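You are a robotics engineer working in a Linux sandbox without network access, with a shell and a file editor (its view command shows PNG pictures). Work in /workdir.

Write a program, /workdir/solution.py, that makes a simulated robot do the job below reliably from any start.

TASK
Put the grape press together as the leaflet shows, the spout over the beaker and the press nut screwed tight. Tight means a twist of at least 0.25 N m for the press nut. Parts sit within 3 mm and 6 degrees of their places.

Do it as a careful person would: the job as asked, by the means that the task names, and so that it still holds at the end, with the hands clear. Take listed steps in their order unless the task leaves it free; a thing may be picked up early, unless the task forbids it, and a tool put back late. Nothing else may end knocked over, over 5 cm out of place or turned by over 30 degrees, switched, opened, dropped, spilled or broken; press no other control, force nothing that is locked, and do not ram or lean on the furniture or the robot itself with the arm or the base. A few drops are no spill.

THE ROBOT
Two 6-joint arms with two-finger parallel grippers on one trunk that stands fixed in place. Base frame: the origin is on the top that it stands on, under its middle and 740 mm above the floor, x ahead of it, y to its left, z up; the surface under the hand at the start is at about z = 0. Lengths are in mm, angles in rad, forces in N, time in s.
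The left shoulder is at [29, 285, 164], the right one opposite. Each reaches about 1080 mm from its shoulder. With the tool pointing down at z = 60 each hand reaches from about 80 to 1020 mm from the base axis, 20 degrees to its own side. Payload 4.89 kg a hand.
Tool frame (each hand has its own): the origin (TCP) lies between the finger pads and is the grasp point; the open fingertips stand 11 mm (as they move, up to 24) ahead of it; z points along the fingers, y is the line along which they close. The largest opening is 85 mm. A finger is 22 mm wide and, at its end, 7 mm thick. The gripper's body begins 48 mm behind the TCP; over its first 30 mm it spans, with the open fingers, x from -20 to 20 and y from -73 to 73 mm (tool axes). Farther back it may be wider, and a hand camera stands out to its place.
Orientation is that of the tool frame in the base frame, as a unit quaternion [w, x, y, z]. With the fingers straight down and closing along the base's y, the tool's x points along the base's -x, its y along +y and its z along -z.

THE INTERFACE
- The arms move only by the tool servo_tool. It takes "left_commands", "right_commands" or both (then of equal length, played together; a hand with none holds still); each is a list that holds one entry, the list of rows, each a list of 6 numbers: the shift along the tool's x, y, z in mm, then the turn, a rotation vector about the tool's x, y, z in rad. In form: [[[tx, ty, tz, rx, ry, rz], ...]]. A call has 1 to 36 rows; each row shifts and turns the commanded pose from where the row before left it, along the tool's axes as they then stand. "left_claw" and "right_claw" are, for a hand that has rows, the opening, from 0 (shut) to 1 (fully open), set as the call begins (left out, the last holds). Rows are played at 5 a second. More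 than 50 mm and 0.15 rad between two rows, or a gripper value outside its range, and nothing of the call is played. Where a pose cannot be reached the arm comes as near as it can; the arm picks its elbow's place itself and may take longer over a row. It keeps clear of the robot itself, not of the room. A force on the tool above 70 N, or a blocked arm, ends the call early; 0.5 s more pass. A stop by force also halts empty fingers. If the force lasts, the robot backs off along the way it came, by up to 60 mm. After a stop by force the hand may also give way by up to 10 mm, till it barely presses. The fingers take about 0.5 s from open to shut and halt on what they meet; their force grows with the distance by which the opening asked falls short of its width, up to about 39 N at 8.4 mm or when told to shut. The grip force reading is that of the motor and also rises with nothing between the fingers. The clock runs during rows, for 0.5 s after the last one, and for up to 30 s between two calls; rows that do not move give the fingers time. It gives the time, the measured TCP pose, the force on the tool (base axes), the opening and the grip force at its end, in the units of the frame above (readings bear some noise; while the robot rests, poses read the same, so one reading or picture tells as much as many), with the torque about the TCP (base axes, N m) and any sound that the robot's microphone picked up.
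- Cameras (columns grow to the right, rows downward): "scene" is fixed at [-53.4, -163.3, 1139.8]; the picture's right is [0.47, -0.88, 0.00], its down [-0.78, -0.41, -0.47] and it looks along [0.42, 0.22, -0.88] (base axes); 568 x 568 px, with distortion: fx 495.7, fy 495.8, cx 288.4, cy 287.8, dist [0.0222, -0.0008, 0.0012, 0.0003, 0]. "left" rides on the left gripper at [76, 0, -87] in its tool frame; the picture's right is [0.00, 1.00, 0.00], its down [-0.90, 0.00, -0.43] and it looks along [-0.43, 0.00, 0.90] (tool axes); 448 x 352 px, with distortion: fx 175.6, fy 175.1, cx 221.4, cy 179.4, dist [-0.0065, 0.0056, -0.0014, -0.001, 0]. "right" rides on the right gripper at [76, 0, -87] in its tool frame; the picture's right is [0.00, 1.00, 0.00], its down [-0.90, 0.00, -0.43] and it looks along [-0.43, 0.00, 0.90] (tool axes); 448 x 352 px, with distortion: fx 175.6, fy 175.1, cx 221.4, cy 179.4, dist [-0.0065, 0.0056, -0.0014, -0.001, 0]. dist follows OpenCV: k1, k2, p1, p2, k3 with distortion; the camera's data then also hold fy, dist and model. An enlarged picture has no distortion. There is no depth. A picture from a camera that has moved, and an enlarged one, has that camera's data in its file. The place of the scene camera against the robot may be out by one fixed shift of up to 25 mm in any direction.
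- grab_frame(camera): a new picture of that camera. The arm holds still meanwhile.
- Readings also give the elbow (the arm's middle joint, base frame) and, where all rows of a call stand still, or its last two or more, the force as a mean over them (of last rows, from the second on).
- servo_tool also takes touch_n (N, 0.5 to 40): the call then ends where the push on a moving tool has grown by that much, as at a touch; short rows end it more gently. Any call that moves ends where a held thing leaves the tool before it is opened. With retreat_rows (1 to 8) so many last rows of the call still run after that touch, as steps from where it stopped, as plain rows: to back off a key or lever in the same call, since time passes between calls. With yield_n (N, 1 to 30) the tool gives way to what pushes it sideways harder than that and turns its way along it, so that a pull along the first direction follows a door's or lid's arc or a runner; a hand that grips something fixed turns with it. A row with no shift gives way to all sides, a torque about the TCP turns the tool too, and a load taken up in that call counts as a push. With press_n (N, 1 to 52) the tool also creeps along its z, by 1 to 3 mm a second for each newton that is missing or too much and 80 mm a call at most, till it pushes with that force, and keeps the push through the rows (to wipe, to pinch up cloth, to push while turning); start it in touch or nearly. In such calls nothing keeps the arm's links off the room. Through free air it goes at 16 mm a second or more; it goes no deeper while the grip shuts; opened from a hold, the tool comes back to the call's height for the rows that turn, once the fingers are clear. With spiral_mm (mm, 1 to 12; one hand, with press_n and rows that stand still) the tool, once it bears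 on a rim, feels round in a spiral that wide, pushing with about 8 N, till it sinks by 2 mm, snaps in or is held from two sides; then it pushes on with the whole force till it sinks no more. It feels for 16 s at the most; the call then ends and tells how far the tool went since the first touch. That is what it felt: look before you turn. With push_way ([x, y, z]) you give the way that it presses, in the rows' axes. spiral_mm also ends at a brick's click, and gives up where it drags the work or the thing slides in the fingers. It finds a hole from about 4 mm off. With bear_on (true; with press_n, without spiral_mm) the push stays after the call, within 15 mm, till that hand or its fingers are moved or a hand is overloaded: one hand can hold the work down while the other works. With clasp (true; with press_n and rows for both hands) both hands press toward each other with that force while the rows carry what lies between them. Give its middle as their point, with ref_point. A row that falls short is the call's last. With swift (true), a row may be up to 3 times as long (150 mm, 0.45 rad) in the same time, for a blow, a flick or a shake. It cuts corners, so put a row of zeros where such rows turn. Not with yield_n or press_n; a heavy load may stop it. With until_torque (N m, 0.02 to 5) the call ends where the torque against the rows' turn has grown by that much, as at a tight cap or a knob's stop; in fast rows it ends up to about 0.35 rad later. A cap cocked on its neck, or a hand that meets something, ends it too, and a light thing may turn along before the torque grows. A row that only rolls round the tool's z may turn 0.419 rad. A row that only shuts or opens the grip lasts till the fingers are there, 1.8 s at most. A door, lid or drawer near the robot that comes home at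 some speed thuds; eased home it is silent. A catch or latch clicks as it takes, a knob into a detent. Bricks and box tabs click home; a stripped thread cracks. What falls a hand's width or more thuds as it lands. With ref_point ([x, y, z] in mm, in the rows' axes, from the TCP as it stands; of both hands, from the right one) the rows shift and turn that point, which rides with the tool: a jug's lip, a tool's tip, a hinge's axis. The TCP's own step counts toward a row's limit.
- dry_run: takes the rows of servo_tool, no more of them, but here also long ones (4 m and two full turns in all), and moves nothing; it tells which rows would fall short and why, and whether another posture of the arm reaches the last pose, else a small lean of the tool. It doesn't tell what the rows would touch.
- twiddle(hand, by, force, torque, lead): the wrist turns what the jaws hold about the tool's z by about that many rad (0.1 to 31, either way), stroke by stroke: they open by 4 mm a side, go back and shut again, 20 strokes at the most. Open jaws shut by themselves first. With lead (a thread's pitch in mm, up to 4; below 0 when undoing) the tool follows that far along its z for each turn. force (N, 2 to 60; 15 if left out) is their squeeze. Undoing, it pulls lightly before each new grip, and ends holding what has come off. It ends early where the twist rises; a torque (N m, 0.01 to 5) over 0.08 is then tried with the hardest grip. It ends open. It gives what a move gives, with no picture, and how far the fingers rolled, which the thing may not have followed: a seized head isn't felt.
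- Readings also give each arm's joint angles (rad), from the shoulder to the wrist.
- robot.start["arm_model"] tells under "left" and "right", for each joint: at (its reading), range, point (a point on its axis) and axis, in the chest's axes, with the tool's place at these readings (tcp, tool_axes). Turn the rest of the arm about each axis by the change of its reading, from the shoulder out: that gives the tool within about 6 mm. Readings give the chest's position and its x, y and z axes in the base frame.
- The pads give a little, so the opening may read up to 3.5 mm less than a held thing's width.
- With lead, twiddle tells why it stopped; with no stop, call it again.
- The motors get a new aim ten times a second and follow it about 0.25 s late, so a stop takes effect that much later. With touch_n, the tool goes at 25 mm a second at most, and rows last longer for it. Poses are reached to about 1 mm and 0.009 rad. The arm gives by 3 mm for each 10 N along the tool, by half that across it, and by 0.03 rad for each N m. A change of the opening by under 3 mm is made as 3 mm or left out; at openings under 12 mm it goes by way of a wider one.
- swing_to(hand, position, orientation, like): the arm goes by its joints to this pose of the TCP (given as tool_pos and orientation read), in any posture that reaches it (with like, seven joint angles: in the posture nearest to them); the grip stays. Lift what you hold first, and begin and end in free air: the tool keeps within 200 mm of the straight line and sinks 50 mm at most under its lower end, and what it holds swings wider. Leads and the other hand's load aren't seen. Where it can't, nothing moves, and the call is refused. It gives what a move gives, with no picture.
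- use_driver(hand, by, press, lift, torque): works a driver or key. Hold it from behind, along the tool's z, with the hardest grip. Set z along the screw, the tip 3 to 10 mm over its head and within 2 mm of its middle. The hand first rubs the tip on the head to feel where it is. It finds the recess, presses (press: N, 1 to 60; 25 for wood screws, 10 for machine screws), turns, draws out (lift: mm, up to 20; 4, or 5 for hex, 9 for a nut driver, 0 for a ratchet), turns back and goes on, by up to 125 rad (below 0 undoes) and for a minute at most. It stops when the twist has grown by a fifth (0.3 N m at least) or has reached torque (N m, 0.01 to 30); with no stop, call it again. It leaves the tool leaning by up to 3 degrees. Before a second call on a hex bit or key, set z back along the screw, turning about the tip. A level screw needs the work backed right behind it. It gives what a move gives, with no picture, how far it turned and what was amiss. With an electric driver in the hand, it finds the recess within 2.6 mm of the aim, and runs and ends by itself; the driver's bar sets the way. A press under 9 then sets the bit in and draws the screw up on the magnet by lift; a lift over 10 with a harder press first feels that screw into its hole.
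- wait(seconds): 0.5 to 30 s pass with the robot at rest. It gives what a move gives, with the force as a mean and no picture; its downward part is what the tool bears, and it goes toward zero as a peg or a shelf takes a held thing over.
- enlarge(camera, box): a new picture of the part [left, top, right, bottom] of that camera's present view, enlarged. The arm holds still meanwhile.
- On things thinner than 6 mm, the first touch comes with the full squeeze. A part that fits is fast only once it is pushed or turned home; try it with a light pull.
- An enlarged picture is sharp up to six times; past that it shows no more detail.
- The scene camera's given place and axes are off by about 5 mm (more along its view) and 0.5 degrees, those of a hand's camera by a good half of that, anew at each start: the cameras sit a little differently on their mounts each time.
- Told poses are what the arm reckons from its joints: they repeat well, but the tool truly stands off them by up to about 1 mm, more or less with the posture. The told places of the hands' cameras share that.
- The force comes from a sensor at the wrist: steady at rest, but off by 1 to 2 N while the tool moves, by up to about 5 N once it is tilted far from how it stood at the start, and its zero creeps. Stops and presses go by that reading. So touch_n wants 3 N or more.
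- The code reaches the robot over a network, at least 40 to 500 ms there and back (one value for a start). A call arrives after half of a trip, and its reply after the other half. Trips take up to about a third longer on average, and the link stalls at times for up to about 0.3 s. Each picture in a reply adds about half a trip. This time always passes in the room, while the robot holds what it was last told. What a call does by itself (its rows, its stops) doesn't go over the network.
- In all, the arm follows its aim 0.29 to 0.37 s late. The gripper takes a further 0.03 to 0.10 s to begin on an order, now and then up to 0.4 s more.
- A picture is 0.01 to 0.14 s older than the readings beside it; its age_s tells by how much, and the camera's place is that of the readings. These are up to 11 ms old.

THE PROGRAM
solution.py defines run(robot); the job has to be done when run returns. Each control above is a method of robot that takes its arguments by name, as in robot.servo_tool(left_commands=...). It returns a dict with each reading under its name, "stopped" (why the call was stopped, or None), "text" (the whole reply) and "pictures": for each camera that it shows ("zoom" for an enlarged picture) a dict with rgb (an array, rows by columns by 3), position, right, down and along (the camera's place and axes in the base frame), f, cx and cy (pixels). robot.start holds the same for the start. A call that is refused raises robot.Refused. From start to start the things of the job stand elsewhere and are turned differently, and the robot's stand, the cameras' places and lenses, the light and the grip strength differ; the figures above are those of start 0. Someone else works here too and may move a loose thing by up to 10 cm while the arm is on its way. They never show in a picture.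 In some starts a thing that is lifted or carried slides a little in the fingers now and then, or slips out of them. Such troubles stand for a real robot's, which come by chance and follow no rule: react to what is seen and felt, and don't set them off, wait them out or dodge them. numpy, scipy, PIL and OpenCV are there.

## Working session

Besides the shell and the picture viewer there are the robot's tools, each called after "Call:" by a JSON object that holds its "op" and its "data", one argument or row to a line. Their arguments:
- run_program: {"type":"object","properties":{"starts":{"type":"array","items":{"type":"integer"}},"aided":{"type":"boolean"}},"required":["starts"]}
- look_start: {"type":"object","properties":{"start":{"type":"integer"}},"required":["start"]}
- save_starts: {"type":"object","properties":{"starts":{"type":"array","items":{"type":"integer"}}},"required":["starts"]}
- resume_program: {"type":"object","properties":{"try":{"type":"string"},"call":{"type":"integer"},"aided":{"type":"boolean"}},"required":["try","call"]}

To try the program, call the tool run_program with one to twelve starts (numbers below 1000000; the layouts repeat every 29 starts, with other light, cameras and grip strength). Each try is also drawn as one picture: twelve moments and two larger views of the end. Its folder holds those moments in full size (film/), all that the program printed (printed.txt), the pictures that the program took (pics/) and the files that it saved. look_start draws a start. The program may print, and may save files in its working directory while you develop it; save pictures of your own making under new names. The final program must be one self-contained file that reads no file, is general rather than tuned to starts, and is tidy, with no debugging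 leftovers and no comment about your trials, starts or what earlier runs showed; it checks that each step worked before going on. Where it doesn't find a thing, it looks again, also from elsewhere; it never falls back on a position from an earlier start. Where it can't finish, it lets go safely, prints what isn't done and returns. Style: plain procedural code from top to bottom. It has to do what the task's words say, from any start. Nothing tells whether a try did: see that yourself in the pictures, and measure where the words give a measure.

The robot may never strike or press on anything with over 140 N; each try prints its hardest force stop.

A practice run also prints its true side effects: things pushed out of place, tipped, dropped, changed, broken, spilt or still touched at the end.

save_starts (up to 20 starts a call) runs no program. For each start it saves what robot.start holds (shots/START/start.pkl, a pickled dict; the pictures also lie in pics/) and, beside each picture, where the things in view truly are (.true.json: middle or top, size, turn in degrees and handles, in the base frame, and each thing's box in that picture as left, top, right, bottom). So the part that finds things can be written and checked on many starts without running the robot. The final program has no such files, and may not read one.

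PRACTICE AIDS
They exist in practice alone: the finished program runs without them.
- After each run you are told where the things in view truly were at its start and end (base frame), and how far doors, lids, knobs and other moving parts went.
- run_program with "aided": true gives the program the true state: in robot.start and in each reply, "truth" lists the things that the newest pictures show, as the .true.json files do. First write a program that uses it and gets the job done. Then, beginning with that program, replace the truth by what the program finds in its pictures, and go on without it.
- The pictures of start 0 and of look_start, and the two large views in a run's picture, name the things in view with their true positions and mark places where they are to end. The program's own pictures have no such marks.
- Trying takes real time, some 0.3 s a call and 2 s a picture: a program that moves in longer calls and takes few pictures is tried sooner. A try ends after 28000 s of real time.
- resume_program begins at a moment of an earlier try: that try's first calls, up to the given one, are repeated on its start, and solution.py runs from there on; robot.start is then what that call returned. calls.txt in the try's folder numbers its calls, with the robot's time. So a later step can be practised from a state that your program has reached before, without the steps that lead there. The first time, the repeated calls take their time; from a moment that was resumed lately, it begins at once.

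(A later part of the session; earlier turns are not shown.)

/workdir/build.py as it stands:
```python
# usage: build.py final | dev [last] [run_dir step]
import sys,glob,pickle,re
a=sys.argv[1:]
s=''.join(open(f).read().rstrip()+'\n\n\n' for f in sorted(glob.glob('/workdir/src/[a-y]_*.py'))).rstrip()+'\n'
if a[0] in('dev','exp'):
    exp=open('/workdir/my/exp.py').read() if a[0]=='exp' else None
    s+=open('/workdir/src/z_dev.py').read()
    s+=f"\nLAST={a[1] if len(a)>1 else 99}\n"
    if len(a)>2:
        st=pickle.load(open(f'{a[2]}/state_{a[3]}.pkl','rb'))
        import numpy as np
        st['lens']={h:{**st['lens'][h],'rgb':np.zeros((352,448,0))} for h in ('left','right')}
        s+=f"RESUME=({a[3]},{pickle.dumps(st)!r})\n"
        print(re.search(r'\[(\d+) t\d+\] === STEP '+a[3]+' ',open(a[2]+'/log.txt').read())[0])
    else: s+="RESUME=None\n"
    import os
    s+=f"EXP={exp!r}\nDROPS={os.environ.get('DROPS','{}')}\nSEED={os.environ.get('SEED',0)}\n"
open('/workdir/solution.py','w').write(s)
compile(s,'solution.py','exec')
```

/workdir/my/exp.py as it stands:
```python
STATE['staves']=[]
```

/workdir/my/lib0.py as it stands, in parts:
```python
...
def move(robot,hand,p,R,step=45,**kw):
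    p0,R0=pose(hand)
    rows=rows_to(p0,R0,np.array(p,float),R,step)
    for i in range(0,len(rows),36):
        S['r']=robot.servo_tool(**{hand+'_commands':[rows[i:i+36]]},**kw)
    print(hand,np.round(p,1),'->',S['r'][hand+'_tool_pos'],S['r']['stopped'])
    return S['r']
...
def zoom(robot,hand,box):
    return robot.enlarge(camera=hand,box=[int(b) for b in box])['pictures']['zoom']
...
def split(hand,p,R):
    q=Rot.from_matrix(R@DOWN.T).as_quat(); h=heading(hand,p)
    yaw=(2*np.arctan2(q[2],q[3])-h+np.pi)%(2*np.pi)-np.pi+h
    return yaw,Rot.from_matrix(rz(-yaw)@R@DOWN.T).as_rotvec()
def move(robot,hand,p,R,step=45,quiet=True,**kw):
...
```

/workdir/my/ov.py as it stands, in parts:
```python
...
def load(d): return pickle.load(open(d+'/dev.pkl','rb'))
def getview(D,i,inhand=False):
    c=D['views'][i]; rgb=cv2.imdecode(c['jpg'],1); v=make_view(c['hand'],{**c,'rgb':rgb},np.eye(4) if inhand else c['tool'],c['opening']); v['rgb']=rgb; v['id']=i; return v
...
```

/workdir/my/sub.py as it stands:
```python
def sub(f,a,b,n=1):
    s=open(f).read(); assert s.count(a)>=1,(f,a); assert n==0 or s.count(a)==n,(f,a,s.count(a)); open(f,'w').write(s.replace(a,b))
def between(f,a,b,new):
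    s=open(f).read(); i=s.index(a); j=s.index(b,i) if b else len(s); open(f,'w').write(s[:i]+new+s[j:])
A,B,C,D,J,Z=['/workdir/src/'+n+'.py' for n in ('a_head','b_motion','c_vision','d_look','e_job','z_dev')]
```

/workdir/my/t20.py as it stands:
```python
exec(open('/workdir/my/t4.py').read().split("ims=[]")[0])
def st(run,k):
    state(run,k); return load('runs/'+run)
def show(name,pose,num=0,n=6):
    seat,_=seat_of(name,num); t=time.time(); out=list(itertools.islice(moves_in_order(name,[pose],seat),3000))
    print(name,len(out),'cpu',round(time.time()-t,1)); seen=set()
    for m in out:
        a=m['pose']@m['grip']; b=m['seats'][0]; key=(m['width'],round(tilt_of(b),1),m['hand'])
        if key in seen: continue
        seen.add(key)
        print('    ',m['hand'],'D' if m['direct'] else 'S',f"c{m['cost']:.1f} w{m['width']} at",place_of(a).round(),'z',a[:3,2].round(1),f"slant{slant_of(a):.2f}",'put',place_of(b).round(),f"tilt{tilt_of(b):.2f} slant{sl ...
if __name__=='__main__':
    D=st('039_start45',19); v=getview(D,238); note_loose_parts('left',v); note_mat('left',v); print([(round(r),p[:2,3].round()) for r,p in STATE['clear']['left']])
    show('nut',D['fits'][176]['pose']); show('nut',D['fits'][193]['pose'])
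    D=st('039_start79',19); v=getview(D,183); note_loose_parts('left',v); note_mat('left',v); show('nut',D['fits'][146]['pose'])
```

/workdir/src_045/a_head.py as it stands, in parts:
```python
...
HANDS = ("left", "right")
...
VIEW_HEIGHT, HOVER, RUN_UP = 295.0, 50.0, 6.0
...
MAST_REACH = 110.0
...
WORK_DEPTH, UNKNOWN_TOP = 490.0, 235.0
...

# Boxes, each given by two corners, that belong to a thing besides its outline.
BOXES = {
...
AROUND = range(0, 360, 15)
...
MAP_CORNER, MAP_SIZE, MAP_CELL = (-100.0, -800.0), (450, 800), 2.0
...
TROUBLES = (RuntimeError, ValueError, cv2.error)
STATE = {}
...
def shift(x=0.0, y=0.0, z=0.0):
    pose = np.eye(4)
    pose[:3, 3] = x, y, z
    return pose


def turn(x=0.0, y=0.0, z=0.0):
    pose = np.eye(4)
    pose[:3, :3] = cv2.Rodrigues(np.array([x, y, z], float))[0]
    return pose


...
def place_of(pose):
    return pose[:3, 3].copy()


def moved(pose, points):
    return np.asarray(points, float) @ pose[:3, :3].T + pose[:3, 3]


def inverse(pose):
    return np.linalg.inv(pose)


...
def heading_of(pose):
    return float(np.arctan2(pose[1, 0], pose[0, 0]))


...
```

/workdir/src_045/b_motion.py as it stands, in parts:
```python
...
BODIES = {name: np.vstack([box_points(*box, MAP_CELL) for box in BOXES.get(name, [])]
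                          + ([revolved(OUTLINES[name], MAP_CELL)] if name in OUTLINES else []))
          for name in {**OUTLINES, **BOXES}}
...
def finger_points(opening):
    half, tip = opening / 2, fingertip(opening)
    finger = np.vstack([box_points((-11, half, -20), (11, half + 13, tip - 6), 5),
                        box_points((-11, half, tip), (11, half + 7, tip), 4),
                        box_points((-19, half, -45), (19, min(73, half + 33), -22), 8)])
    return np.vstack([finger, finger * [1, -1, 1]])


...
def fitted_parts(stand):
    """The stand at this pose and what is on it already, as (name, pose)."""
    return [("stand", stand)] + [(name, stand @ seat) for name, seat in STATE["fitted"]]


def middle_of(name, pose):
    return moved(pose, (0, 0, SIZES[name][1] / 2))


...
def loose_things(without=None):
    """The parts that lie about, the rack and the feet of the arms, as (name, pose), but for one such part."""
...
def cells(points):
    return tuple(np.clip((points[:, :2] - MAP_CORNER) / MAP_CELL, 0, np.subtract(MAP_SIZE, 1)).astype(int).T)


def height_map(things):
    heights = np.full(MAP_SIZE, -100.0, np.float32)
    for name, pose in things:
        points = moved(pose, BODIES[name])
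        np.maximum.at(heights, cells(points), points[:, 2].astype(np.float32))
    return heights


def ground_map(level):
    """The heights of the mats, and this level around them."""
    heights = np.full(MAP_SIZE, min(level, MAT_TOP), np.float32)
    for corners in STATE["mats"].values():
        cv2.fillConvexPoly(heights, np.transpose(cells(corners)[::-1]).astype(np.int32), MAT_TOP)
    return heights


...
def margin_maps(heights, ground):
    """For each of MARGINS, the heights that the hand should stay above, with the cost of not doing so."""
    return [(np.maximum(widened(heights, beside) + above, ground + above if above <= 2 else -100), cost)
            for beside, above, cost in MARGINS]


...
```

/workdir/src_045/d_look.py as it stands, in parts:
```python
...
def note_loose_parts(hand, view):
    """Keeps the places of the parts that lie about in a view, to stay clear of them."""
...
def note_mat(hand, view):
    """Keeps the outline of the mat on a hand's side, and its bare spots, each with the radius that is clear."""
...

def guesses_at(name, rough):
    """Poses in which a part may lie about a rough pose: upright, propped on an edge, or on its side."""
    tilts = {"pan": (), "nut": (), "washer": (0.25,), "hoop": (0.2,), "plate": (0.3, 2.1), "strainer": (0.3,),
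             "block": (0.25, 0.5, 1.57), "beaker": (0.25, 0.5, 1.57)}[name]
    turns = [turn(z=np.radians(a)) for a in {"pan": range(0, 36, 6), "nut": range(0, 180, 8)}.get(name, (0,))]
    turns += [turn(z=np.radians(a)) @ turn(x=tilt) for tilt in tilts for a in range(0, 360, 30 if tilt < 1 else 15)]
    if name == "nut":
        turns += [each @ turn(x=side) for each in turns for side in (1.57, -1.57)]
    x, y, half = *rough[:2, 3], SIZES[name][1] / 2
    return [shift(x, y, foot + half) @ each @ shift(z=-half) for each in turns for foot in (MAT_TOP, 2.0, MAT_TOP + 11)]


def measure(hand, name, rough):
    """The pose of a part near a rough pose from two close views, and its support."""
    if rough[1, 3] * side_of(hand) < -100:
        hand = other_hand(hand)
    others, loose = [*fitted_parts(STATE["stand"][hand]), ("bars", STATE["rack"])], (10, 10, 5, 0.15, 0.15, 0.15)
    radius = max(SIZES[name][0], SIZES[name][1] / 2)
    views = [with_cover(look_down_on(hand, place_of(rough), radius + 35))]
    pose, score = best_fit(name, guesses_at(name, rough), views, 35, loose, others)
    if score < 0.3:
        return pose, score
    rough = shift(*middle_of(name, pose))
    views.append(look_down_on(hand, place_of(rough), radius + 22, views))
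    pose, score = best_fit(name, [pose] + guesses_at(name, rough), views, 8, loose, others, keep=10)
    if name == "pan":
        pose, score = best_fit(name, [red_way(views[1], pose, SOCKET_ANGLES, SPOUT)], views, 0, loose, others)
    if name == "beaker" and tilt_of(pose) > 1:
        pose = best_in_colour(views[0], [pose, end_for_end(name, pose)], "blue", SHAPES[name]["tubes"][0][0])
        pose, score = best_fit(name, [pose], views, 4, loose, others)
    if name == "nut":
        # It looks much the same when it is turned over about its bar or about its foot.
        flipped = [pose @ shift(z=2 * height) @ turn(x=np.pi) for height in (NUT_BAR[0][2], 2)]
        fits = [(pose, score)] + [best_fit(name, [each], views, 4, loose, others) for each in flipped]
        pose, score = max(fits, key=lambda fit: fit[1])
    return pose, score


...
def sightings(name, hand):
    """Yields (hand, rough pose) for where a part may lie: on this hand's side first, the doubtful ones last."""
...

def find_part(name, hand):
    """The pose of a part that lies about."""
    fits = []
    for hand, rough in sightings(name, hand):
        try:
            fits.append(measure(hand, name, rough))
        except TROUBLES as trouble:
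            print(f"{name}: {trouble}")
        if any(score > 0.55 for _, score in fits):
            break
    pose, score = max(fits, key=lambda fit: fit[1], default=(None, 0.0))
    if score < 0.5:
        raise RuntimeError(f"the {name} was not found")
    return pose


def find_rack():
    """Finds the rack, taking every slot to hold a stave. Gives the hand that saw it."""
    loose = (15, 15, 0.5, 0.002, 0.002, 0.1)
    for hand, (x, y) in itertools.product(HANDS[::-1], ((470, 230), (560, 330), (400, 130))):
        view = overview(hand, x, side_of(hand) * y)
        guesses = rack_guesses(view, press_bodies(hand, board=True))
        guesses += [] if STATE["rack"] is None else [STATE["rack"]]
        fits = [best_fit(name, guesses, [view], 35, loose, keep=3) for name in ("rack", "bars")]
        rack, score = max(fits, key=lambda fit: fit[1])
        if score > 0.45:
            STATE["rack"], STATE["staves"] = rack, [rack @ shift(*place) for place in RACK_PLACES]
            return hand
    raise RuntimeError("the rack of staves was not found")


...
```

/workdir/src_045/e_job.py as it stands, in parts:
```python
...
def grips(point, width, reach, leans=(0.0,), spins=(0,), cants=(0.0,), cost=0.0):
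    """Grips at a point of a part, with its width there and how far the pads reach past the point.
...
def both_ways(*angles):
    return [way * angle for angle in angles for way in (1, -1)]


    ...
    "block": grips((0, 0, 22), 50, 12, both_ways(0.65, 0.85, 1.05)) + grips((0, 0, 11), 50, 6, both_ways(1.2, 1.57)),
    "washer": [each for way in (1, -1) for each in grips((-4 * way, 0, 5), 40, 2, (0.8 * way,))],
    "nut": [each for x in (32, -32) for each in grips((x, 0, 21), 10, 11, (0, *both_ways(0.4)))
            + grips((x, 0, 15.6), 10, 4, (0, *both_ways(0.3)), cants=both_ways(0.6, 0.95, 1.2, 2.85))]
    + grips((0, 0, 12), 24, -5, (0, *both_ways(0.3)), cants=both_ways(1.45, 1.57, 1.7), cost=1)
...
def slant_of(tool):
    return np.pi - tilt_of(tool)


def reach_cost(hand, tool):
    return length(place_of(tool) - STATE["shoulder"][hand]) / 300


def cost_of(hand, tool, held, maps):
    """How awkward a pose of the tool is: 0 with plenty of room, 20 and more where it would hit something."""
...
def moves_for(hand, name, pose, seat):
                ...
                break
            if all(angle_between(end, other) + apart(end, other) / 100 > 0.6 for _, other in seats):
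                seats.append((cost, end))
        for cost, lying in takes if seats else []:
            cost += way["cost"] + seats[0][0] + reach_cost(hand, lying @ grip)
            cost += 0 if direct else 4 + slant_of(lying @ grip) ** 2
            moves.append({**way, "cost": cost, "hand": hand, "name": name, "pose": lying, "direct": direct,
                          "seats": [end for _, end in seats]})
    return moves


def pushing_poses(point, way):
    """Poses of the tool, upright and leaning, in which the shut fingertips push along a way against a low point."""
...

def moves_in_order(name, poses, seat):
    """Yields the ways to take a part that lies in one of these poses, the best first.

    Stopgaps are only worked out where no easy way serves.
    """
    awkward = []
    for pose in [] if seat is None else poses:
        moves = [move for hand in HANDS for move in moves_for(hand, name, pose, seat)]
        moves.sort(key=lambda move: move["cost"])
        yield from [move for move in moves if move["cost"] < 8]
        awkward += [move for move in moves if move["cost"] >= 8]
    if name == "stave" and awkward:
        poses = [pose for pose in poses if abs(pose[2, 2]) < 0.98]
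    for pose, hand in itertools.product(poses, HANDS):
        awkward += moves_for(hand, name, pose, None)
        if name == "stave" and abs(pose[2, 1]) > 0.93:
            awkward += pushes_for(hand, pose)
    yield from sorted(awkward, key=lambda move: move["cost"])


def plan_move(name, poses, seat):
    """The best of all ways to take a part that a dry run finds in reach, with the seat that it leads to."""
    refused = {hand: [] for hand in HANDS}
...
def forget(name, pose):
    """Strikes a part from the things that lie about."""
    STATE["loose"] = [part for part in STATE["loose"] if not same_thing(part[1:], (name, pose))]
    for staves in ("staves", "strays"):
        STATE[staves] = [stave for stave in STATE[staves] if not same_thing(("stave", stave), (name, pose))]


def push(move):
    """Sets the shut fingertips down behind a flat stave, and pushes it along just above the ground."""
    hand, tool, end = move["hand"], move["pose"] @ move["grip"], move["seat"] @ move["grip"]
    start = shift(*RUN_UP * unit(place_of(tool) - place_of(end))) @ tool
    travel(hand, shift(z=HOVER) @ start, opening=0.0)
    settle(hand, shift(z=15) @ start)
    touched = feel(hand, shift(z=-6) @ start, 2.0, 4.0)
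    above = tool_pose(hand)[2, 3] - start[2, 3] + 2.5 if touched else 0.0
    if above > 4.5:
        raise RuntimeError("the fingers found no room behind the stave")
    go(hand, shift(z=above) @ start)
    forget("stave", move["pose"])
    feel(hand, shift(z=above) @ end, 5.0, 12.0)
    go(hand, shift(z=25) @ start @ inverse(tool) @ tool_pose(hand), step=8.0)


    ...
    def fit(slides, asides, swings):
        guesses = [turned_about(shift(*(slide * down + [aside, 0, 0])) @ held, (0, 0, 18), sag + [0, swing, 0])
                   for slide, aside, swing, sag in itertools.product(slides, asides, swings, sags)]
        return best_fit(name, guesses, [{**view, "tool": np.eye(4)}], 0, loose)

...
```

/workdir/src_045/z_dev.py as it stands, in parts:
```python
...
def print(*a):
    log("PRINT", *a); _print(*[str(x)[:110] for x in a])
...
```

View /workdir/runs/045_start118/film.png

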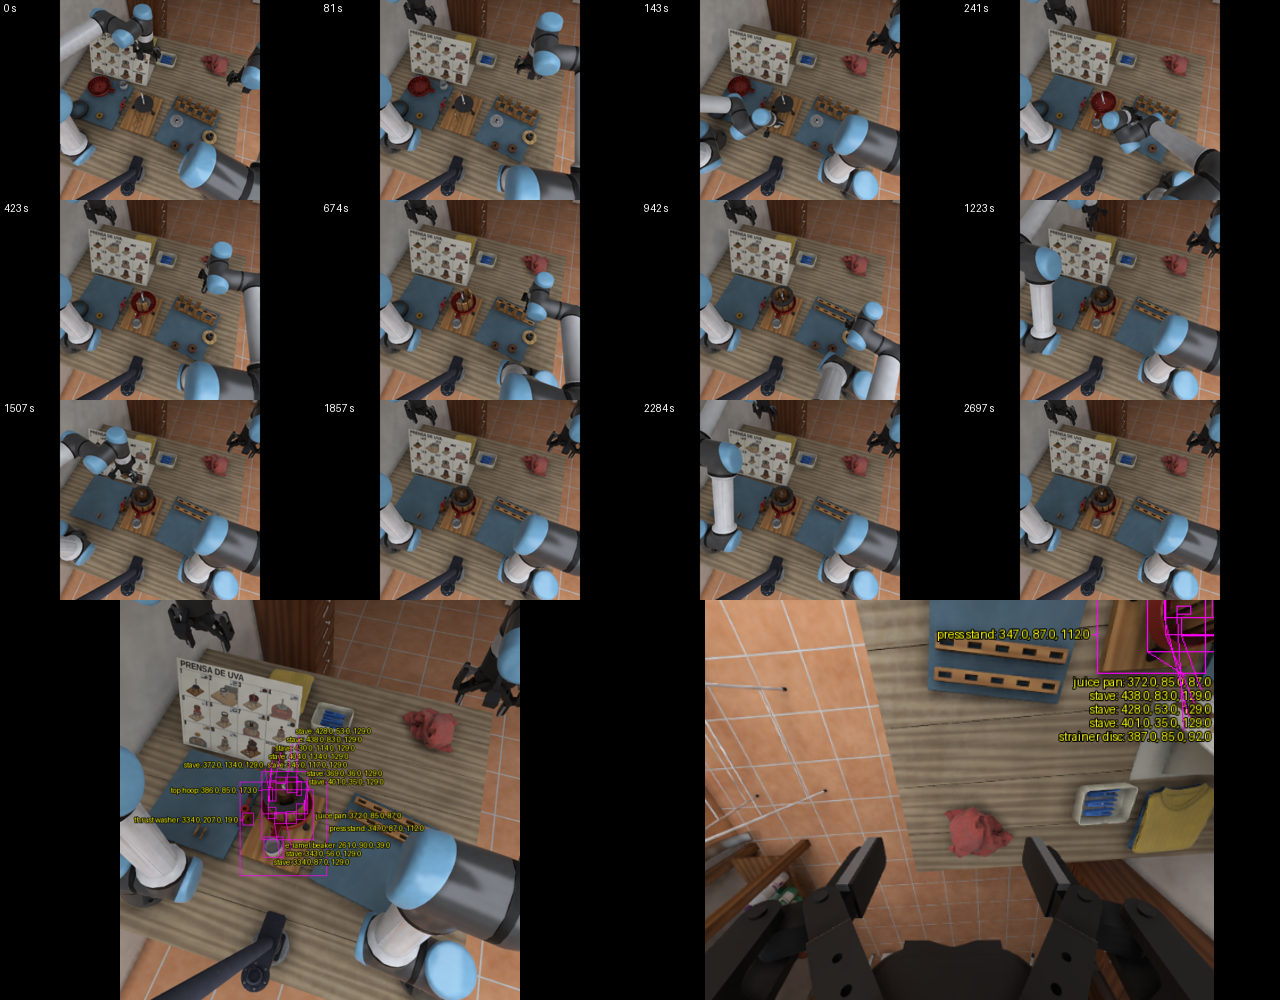

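```bash
cd /workdir; cat runs/045_start118/pics/994_zoom.json | head -c 500; echo; cat > my/crop.py <<'EOF'
import sys,glob,json,cv2,numpy as np
run,P,first,last=sys.argv[1],np.array(eval(sys.argv[2]),float),int(sys.argv[3]),int(sys.argv[4]); R=45
out=[]
for f in sorted(glob.glob(f'/workdir/runs/{run}/pics/*zoom.json'),key=lambda f:int(f.split('/')[-1].split('_')[0])):
    n=int(f.split('/')[-1].split('_')[0])
    if not first<=n<=last: continue
    d=json.load(open(f)); v=P-d['position']; z=v@d['along']
    u,w=d['cx']+d['f']*(v@d['right'])/z,d['cy']+d['f']*(v@d['down'])/z
    if z>0 and 10<u<438 and 10<w<342:
        s=d['f']*R/z; im=cv2.imread(f[:-4]+'png'); k=120/s
        c=cv2.warpAffine(im,np.array([[k,0,120-k*u],[0,k,120-k*w]]),(240,240),flags=cv2.INTER_CUBIC)
        cv2.putText(c,f'{n} {s/R:.1f}px/mm',(3,14),0,0.45,(0,255,255),1); out.append(c)
print(len(out)); out=out[:12]
while len(out)%4: out.append(out[0]*0)
cv2.imwrite('/workdir/my/v.png',np.vstack([np.hstack(out[i:i+4]) for i in range(0,len(out),4)]))
EOF
python3 my/crop.py 045_start118 "(334,207,19)" 1560 1730; awk '$2>1130 && $2<1260 {printf "%s:%s:%s ", $1,$2,substr($4,1,3)}' runs/045_start118/calls.txt
```

```text
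{"position": [383.0, 325.6, 380.9], "right": [-0.1047, 0.9945, -0.0014], "down": [0.9006, 0.0955, 0.4241], "along": [0.422, 0.0431, -0.9056], "f": 964.9, "cx": 579.7, "cy": 826.9, "age_s": 0.042}
28
639:1131.6:ser 640:1132.6:ser 641:1133.7:ser 642:1135.4:ser 643:1137.0:ser 644:1138.7:ser 645:1140.0:ser 646:1142.4:ser 647:1143.3:ser 648:1144.3:ser 649:1146.0:ser 650:1147.1:ser 651:1147.3:dry 652:1149.0:ser 653:1149.0:enl 654:1149.1:enl 655:1150.2:dry 656:1151.9:ser 657:1151.9:enl 658:1154.9:ser 659:1154.9:enl 660:1155.7:dry 661:1157.8:ser 662:1157.8:enl 663:1159.7:dry 664:1161.6:ser 665:1161.7:enl 666:1166.0:ser 667:1166.1:enl 668:1168.9:ser 669:1169.0:enl 670:1169.7:dry 671:1171.6:ser 672:1171.6:enl 673:1173.8:dry 674:1175.6:ser 675:1175.7:enl 676:1180.5:ser 677:1180.5:enl 678:1183.8:ser 679:1183.8:enl 680:1186.6:ser 681:1186.6:enl 682:1188.5:ser 683:1190.5:ser 684:1190.6:enl 685:1192.8:ser 686:1192.9:enl 687:1195.6:ser 688:1195.7:enl 689:1198.3:ser 690:1198.3:enl 691:1201.6:ser 692:1201.6:enl 693:1204.4:ser 694:1204.4:enl 695:1206.2:ser 696:1206.5:dry 697:1208.8:ser 698:1208.9:enl 699:1210.3:dry 700:1213.6:ser 701:1213.7:enl 702:1215.7:dry 703:1217.5:ser 704:1217.6:enl 705:1219.9:dry 706:1223.4:ser 707:1223.5:enl 708:1224.7:dry 709:1226.6:ser 710:1226.7:enl 711:1230.6:ser 712:1231.0:dry 713:1234.0:ser 714:1234.1:enl 715:1236.0:dry 716:1237.1:ser 717:1237.1:enl 718:1241.9:ser 719:1242.3:dry 720:1244.6:ser 721:1244.7:enl 722:1246.4:dry 723:1247.9:ser 724:1248.0:enl 725:1252.1:ser 726:1252.5:dry 727:1254.6:ser 728:1254.6:enl 729:1256.4:dry 730:1258.3:ser 731:1258.3:enl 
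```

View /workdir/my/v.png

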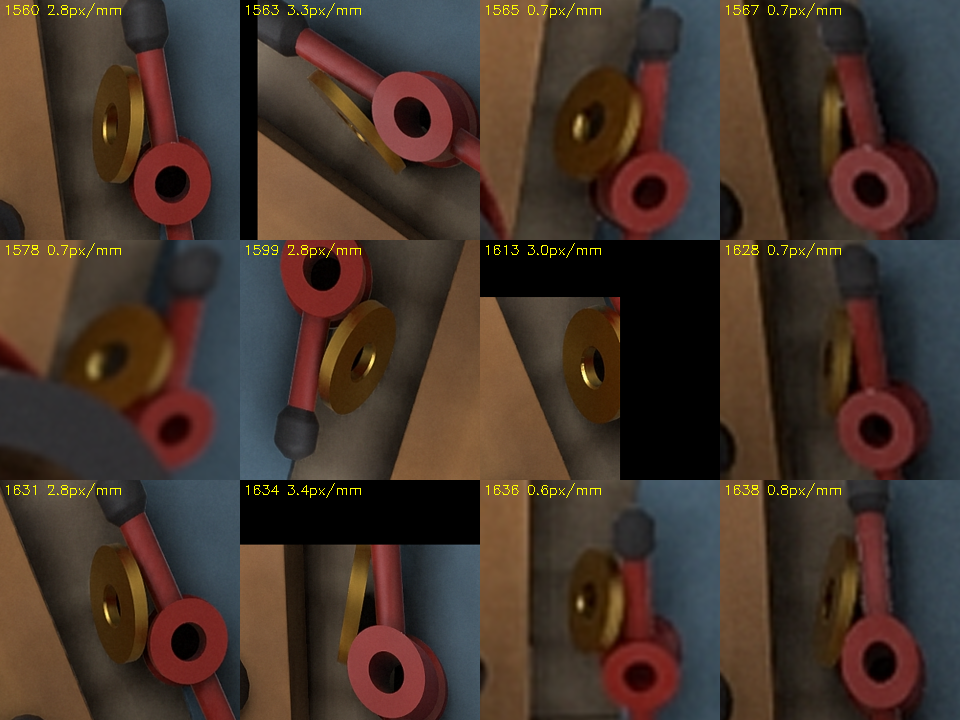

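```bash
cd /workdir; python3 - <<'EOF'
import sys; sys.path.insert(0,'my')
from sub import *
sub(A,'''# Boxes, each given by two corners''','''# The tilts at which a part may lie when it is propped on an edge or has fallen over, and when it leans on something.
TILTS = {"beaker": (0.25, 0.5, 1.57), "pan": (), "strainer": (0.3,), "hoop": (0.2,), "plate": (0.3, 2.1),
         "block": (0.25, 0.5, 1.57), "washer": (0.25,), "nut": ()}
STEEP_TILTS = (0.55, 0.8, 1.05, 1.3)

# Boxes, each given by two corners''')
between(D,'def guesses_at(name, rough):','    turns = [turn(z=np.radians(a)) for a in {"pan"','''def guesses_at(name, rough, tilts):
    """Poses in which a part may lie about a rough pose: upright, or at these tilts."""
''')
sub(D,'def measure(hand, name, rough):','def measure(hand, name, rough, tilts):')
sub(D,'guesses_at(name, rough), views','guesses_at(name, rough, tilts), views',2)
between(D,'def find_part(name, hand):','def find_rack','''def find_part(name, hand):
    """The pose of a part that lies about, or else of one that leans on something."""
    for tilts in (TILTS[name], STEEP_TILTS):
        fits = []
        for looker, rough in sightings(name, hand):
            try:
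                fits.append(measure(looker, name, rough, tilts))
            except TROUBLES as trouble:
                print(f"{name}: {trouble}")
            if any(score > 0.55 for _, score in fits):
                break
        pose, score = max(fits, key=lambda fit: fit[1], default=(None, 0.0))
        if score > 0.5:
            return pose
    raise RuntimeError(f"the {name} was not found")


''')
sub(J,'measure(hand, name, rough)','measure(hand, name, rough, TILTS[name])')
sub(J,'''    "washer": [each for way in (1, -1) for each in grips((-4 * way, 0, 5), 40, 2, (0.8 * way,))],
''','''    "washer": [each for way in (1, -1) for each in grips((-4 * way, 0, 5), 40, 2, (0.8 * way,))]
    + grips((0, 0, 2.5), 40, 4, both_ways(1.1, 1.35, 1.57)),
''')
sub(J,'''def moves_in_order(name, poses, seat):''','''def nudges_for(hand, name, pose):
    """The ways for a hand to push a round part with shut fingers out of a tight spot, to where it has more room."""
    def overlap(away):
        core = moved(away, middle + 0.7 * (body - middle))
        return np.mean(solid[cells(core)] > core[:, 2])

    stand, body, middle = STATE["stand"][hand], moved(pose, BODIES[name]), middle_of(name, pose)
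    things, floor = fitted_parts(stand) + loose_things((name, pose)), max(0.0, body[:, 2].min())
    heights, ground, shut, moves = height_map(things), ground_map(floor), finger_points(0), []
    solid = np.maximum(heights, ground)
    before, later = margin_maps(height_map(things + [(name, pose)]), ground), margin_maps(heights, ground)
    room = MAP_CELL * cv2.distanceTransform((heights < middle[2] + 10).astype(np.uint8), cv2.DIST_L2, 3)
    for angle, level in itertools.product(heading_of(stand) + np.radians(AROUND), (floor + 3, middle[2])):
        way = np.array([np.cos(angle), np.sin(angle), 0.0])
        point = np.r_[(middle - ((middle - body) @ way).max() * way)[:2], level]
        tools = pushing_poses(point, way)
        efforts = [cost_of(hand, shift(*-RUN_UP * way) @ tool, shut, before) for tool in tools]
        for distance in range(20, 161, 20):
            away = shift(*distance * way)
            x, y, _ = end = moved(away, middle)
            if overlap(away) > overlap(np.eye(4)) + 0.02 or not MAST_REACH + 50 < x < max(WORK_DEPTH, middle[0]):
                break
            efforts = [max(effort, cost_of(hand, away @ tool, shut, later)) if effort < 20 else effort
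                       for effort, tool in zip(efforts, tools)]
            gain = min(room[cells(end[None])][0], 120) - room[cells(middle[None])][0]
            moves += [{"cost": 40 + effort - gain / 10 + slant_of(tool) + reach_cost(hand, tool), "hand": hand,
                       "name": name, "pose": pose, "grip": inverse(pose) @ tool, "width": 0, "direct": False,
                       "seats": [away @ pose]}
                      for effort, tool in zip(efforts, tools) if effort < 20 and gain > 10 and abs(y) < 400]
    return sorted(moves, key=lambda move: move["cost"])


def moves_in_order(name, poses, seat):''')
sub(J,'''    Stopgaps are only worked out where no easy way serves.
''','''    Stopgaps are only worked out where no easy way serves, and nudges where there is no grip at all.
''')
sub(J,'''    yield from sorted(awkward, key=lambda move: move["cost"])
''','''    yield from sorted(awkward, key=lambda move: move["cost"])
    if name != "stave":
        nudges = [move for hand in HANDS for move in nudges_for(hand, name, poses[0])]
        yield from sorted(nudges, key=lambda move: move["cost"])
''')
sub(J,'''    return sorted(moves, key=lambda move: move["cost"])


def moves_in_order''','''    return moves


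def moves_in_order''')
sub(J,'''"""Sets the shut fingertips down behind a flat stave, and pushes it along just above the ground."""''','''"""Sets the shut fingertips down behind a part, and pushes it along clear of the ground."""''')
sub(J,'''raise RuntimeError("the fingers found no room behind the stave")''','''raise RuntimeError(f"the fingers found no room behind the {move['name']}")''')
sub(J,'''    forget("stave", move["pose"])
''','''    forget(move["name"], move["pose"])
''')
EOF
python3 build.py dev; cat > my/t21.py <<'EOF'
exec(open('/workdir/my/t20.py').read().rsplit("if __name__",1)[0])
D=st('041_start112',19); v=getview(D,267); note_loose_parts('left',v); note_mat('left',v)
for k in (208,214):
    pose=D['fits'][k]['pose']; t=time.time(); M=sorted([m for h in HANDS for m in nudges_for(h,'nut',pose)],key=lambda m:m['cost']); print(len(M),time.time()-t, middle_of('nut',pose))
    for m in M[:5]:
        a=m['pose']@m['grip']; print(m['hand'],round(m['cost'],1),place_of(a).round(),a[:3,2].round(1),a[:3,1].round(1),'->',middle_of('nut',m['seats'][0]).round())
EOF
head -c 600 my/t4.py; python3 my/t21.py
```

```text
exec(open('/workdir/my/ov.py').read().split("if __name__")[0])
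import time
def state(run,k):
    STATE.clear(); STATE.update(load=None,taken=None,vacated=[],tried=[]); STATE.update(pickle.load(open(f'runs/{run}/state_{k}.pkl','rb')))
ims=[]
for run,k,ids,slots in (('033_start83',12,(100,101,103),[9]),('033_start83',12,(101,104,105),[9]),('033_start100',13,(106,107,109),[]),('033_start86',7,(117,118,119),[3,4,6,7,8,9])):
    D=load('runs/'+run); state(run,k); views=[getview(D,i) for i in ids]
    rack=[F for F in D['fits'] if F['name']=='bars' and F['views'][0]<=ids[-1] and F['score']>0.6][-1][57 2.8573191165924072 [344.2   83.53  15.18]
left 42.1 [418.  91.  39.] [ 0.  -0.6 -0.8] [-0.   0.8 -0.6] -> [264.  83.  15.]
left 42.3 [420.  88.  41.] [ 0.  -0.6 -0.8] [1. 0. 0.] -> [264.  83.  15.]
left 42.4 [420.  88.  41.] [ 0.  -0.6 -0.8] [-1. -0. -0.] -> [264.  83.  15.]
right 42.6 [418.  91.  39.] [ 0.  -0.6 -0.8] [-0.   0.8 -0.6] -> [264.  84.  15.]
left 42.6 [418.  91.  27.] [ 0.  -0.6 -0.8] [-0.   0.8 -0.6] -> [264.  83.  15.]
93 2.8004963397979736 [343.95  83.97  21.73]
left 40.4 [420.  88.  48.] [ 0.  -0.6 -0.8] [1. 0. 0.] -> [264.  84.  22.]
left 40.4 [420.  88.  48.] [ 0.  -0.6 -0.8] [-1. -0. -0.] -> [264.  84.  22.]
right 40.7 [420.  88.  48.] [ 0.  -0.6 -0.8] [-1. -0. -0.] -> [264.  84.  22.]
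left 41.0 [420.  88.  48.] [ 0.  -0.6 -0.8] [1. 0. 0.] -> [284.  84.  22.]
left 41.1 [420.  88.  48.] [ 0.  -0.6 -0.8] [-1. -0. -0.] -> [284.  84.  22.]
```

```bash
cd /workdir && ls && ls runs | tail -20 && wc -l src/*.py && diff -r src src_045
```

```text
build.py
final_043.py
final_045.py
my
pics
runs
shots
solution.py
src
src_031
src_033
src_035
src_036
src_039
src_040
src_041
src_042
src_043
src_045
start0
043_start133
043_start135
043_start136
043_start137
043_start138
043_start141
043_start144
044_start115
045_start116
045_start117
045_start118
045_start119
045_start120
045_start122
045_start123
045_start124
045_start125
045_start126
045_start128
045_start131
   222 src/a_head.py
   321 src/b_motion.py
   502 src/c_vision.py
   365 src/d_look.py
   665 src/e_job.py
   121 src/z_dev.py
  2196 total
diff -r src/a_head.py src_045/a_head.py
106,110d105
< # The tilts at which a part may lie when it is propped on an edge or has fallen over, and when it leans on something.
< TILTS = {"beaker": (0.25, 0.5, 1.57), "pan": (), "strainer": (0.3,), "hoop": (0.2,), "plate": (0.3, 2.1),
<          "block": (0.25, 0.5, 1.57), "washer": (0.25,), "nut": ()}
< STEEP_TILTS = (0.55, 0.8, 1.05, 1.3)
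< 
diff -r src/d_look.py src_045/d_look.py
178,179c178,181
< def guesses_at(name, rough, tilts):
<     """Poses in which a part may lie about a rough pose: upright, or at these tilts."""
---
> def guesses_at(name, rough):
>     """Poses in which a part may lie about a rough pose: upright, propped on an edge, or on its side."""
>     tilts = {"pan": (), "nut": (), "washer": (0.25,), "hoop": (0.2,), "plate": (0.3, 2.1), "strainer": (0.3,),
>              "block": (0.25, 0.5, 1.57), "beaker": (0.25, 0.5, 1.57)}[name]
188c190
< def measure(hand, name, rough, tilts):
---
> def measure(hand, name, rough):
195c197
<     pose, score = best_fit(name, guesses_at(name, rough, tilts), views, 35, loose, others)
---
>     pose, score = best_fit(name, guesses_at(name, rough), views, 35, loose, others)
200c202
<     pose, score = best_fit(name, [pose] + guesses_at(name, rough, tilts), views, 8, loose, others, keep=10)
---
>     pose, score = best_fit(name, [pose] + guesses_at(name, rough), views, 8, loose, others, keep=10)
247,260c249,261
<     """The pose of a part that lies about, or else of one that leans on something."""
<     for tilts in (TILTS[name], STEEP_TILTS):
<         fits = []
<         for looker, rough in sightings(name, hand):
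<             try:
<                 fits.append(measure(looker, name, rough, tilts))
<             except TROUBLES as trouble:
<                 print(f"{name}: {trouble}")
<             if any(score > 0.55 for _, score in fits):
<                 break
<         pose, score = max(fits, key=lambda fit: fit[1], default=(None, 0.0))
<         if score > 0.5:
<             return pose
<     raise RuntimeError(f"the {name} was not found")
---
>     """The pose of a part that lies about."""
>     fits = []
>     for hand, rough in sightings(name, hand):
>         try:
>             fits.append(measure(hand, name, rough))
>         except TROUBLES as trouble:
>             print(f"{name}: {trouble}")
>         if any(score > 0.55 for _, score in fits):
>             break
>     pose, score = max(fits, key=lambda fit: fit[1], default=(None, 0.0))
>     if score < 0.5:
>         raise RuntimeError(f"the {name} was not found")
>     return pose
diff -r src/e_job.py src_045/e_job.py
50,51c50
<     "washer": [each for way in (1, -1) for each in grips((-4 * way, 0, 5), 40, 2, (0.8 * way,))]
<     + grips((0, 0, 2.5), 40, 4, both_ways(1.1, 1.35, 1.57)),
---
>     "washer": [each for way in (1, -1) for each in grips((-4 * way, 0, 5), 40, 2, (0.8 * way,))],
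188,219d186
< def nudges_for(hand, name, pose):
<     """The ways for a hand to push a round part with shut fingers out of a tight spot, to where it has more room."""
<     def overlap(away):
<         core = moved(away, middle + 0.7 * (body - middle))
<         return np.mean(solid[cells(core)] > core[:, 2])
< 
<     stand, body, middle = STATE["stand"][hand], moved(pose, BODIES[name]), middle_of(name, pose)
<     things, floor = fitted_parts(stand) + loose_things((name, pose)), max(0.0, body[:, 2].min())
<     heights, ground, shut, moves = height_map(things), ground_map(floor), finger_points(0), []
<     solid = np.maximum(heights, ground)
<     before, later = margin_maps(height_map(things + [(name, pose)]), ground), margin_maps(heights, ground)
<     room = MAP_CELL * cv2.distanceTransform((heights < middle[2] + 10).astype(np.uint8), cv2.DIST_L2, 3)
<     for angle, level in itertools.product(heading_of(stand) + np.radians(AROUND), (floor + 3, middle[2])):
<         way = np.array([np.cos(angle), np.sin(angle), 0.0])
<         point = np.r_[(middle - ((middle - body) @ way).max() * way)[:2], level]
<         tools = pushing_poses(point, way)
<         efforts = [cost_of(hand, shift(*-RUN_UP * way) @ tool, shut, before) for tool in tools]
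<         for distance in range(20, 161, 20):
<             away = shift(*distance * way)
<             x, y, _ = end = moved(away, middle)
<             if overlap(away) > overlap(np.eye(4)) + 0.02 or not MAST_REACH + 50 < x < max(WORK_DEPTH, middle[0]):
<                 break
<             efforts = [max(effort, cost_of(hand, away @ tool, shut, later)) if effort < 20 else effort
<                        for effort, tool in zip(efforts, tools)]
<             gain = min(room[cells(end[None])][0], 120) - room[cells(middle[None])][0]
<             moves += [{"cost": 40 + effort - gain / 10 + slant_of(tool) + reach_cost(hand, tool), "hand": hand,
<                        "name": name, "pose": pose, "grip": inverse(pose) @ tool, "width": 0, "direct": False,
<                        "seats": [away @ pose]}
<                       for effort, tool in zip(efforts, tools) if effort < 20 and gain > 10 and abs(y) < 400]
<     return moves
< 
< 
223c190
<     Stopgaps are only worked out where no easy way serves, and nudges where there is no grip at all.
---
>     Stopgaps are only worked out where no easy way serves.
238,240d204
<     if name != "stave":
<         nudges = [move for hand in HANDS for move in nudges_for(hand, name, poses[0])]
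<         yield from sorted(nudges, key=lambda move: move["cost"])
286c250
<     """Sets the shut fingertips down behind a part, and pushes it along clear of the ground."""
---
>     """Sets the shut fingertips down behind a flat stave, and pushes it along just above the ground."""
294c258
<         raise RuntimeError(f"the fingers found no room behind the {move['name']}")
---
>         raise RuntimeError("the fingers found no room behind the stave")
296c260
<     forget(move["name"], move["pose"])
---
>     forget("stave", move["pose"])
608c572
<                     pose, score = measure(hand, name, rough, TILTS[name])
---
>                     pose, score = measure(hand, name, rough)
```

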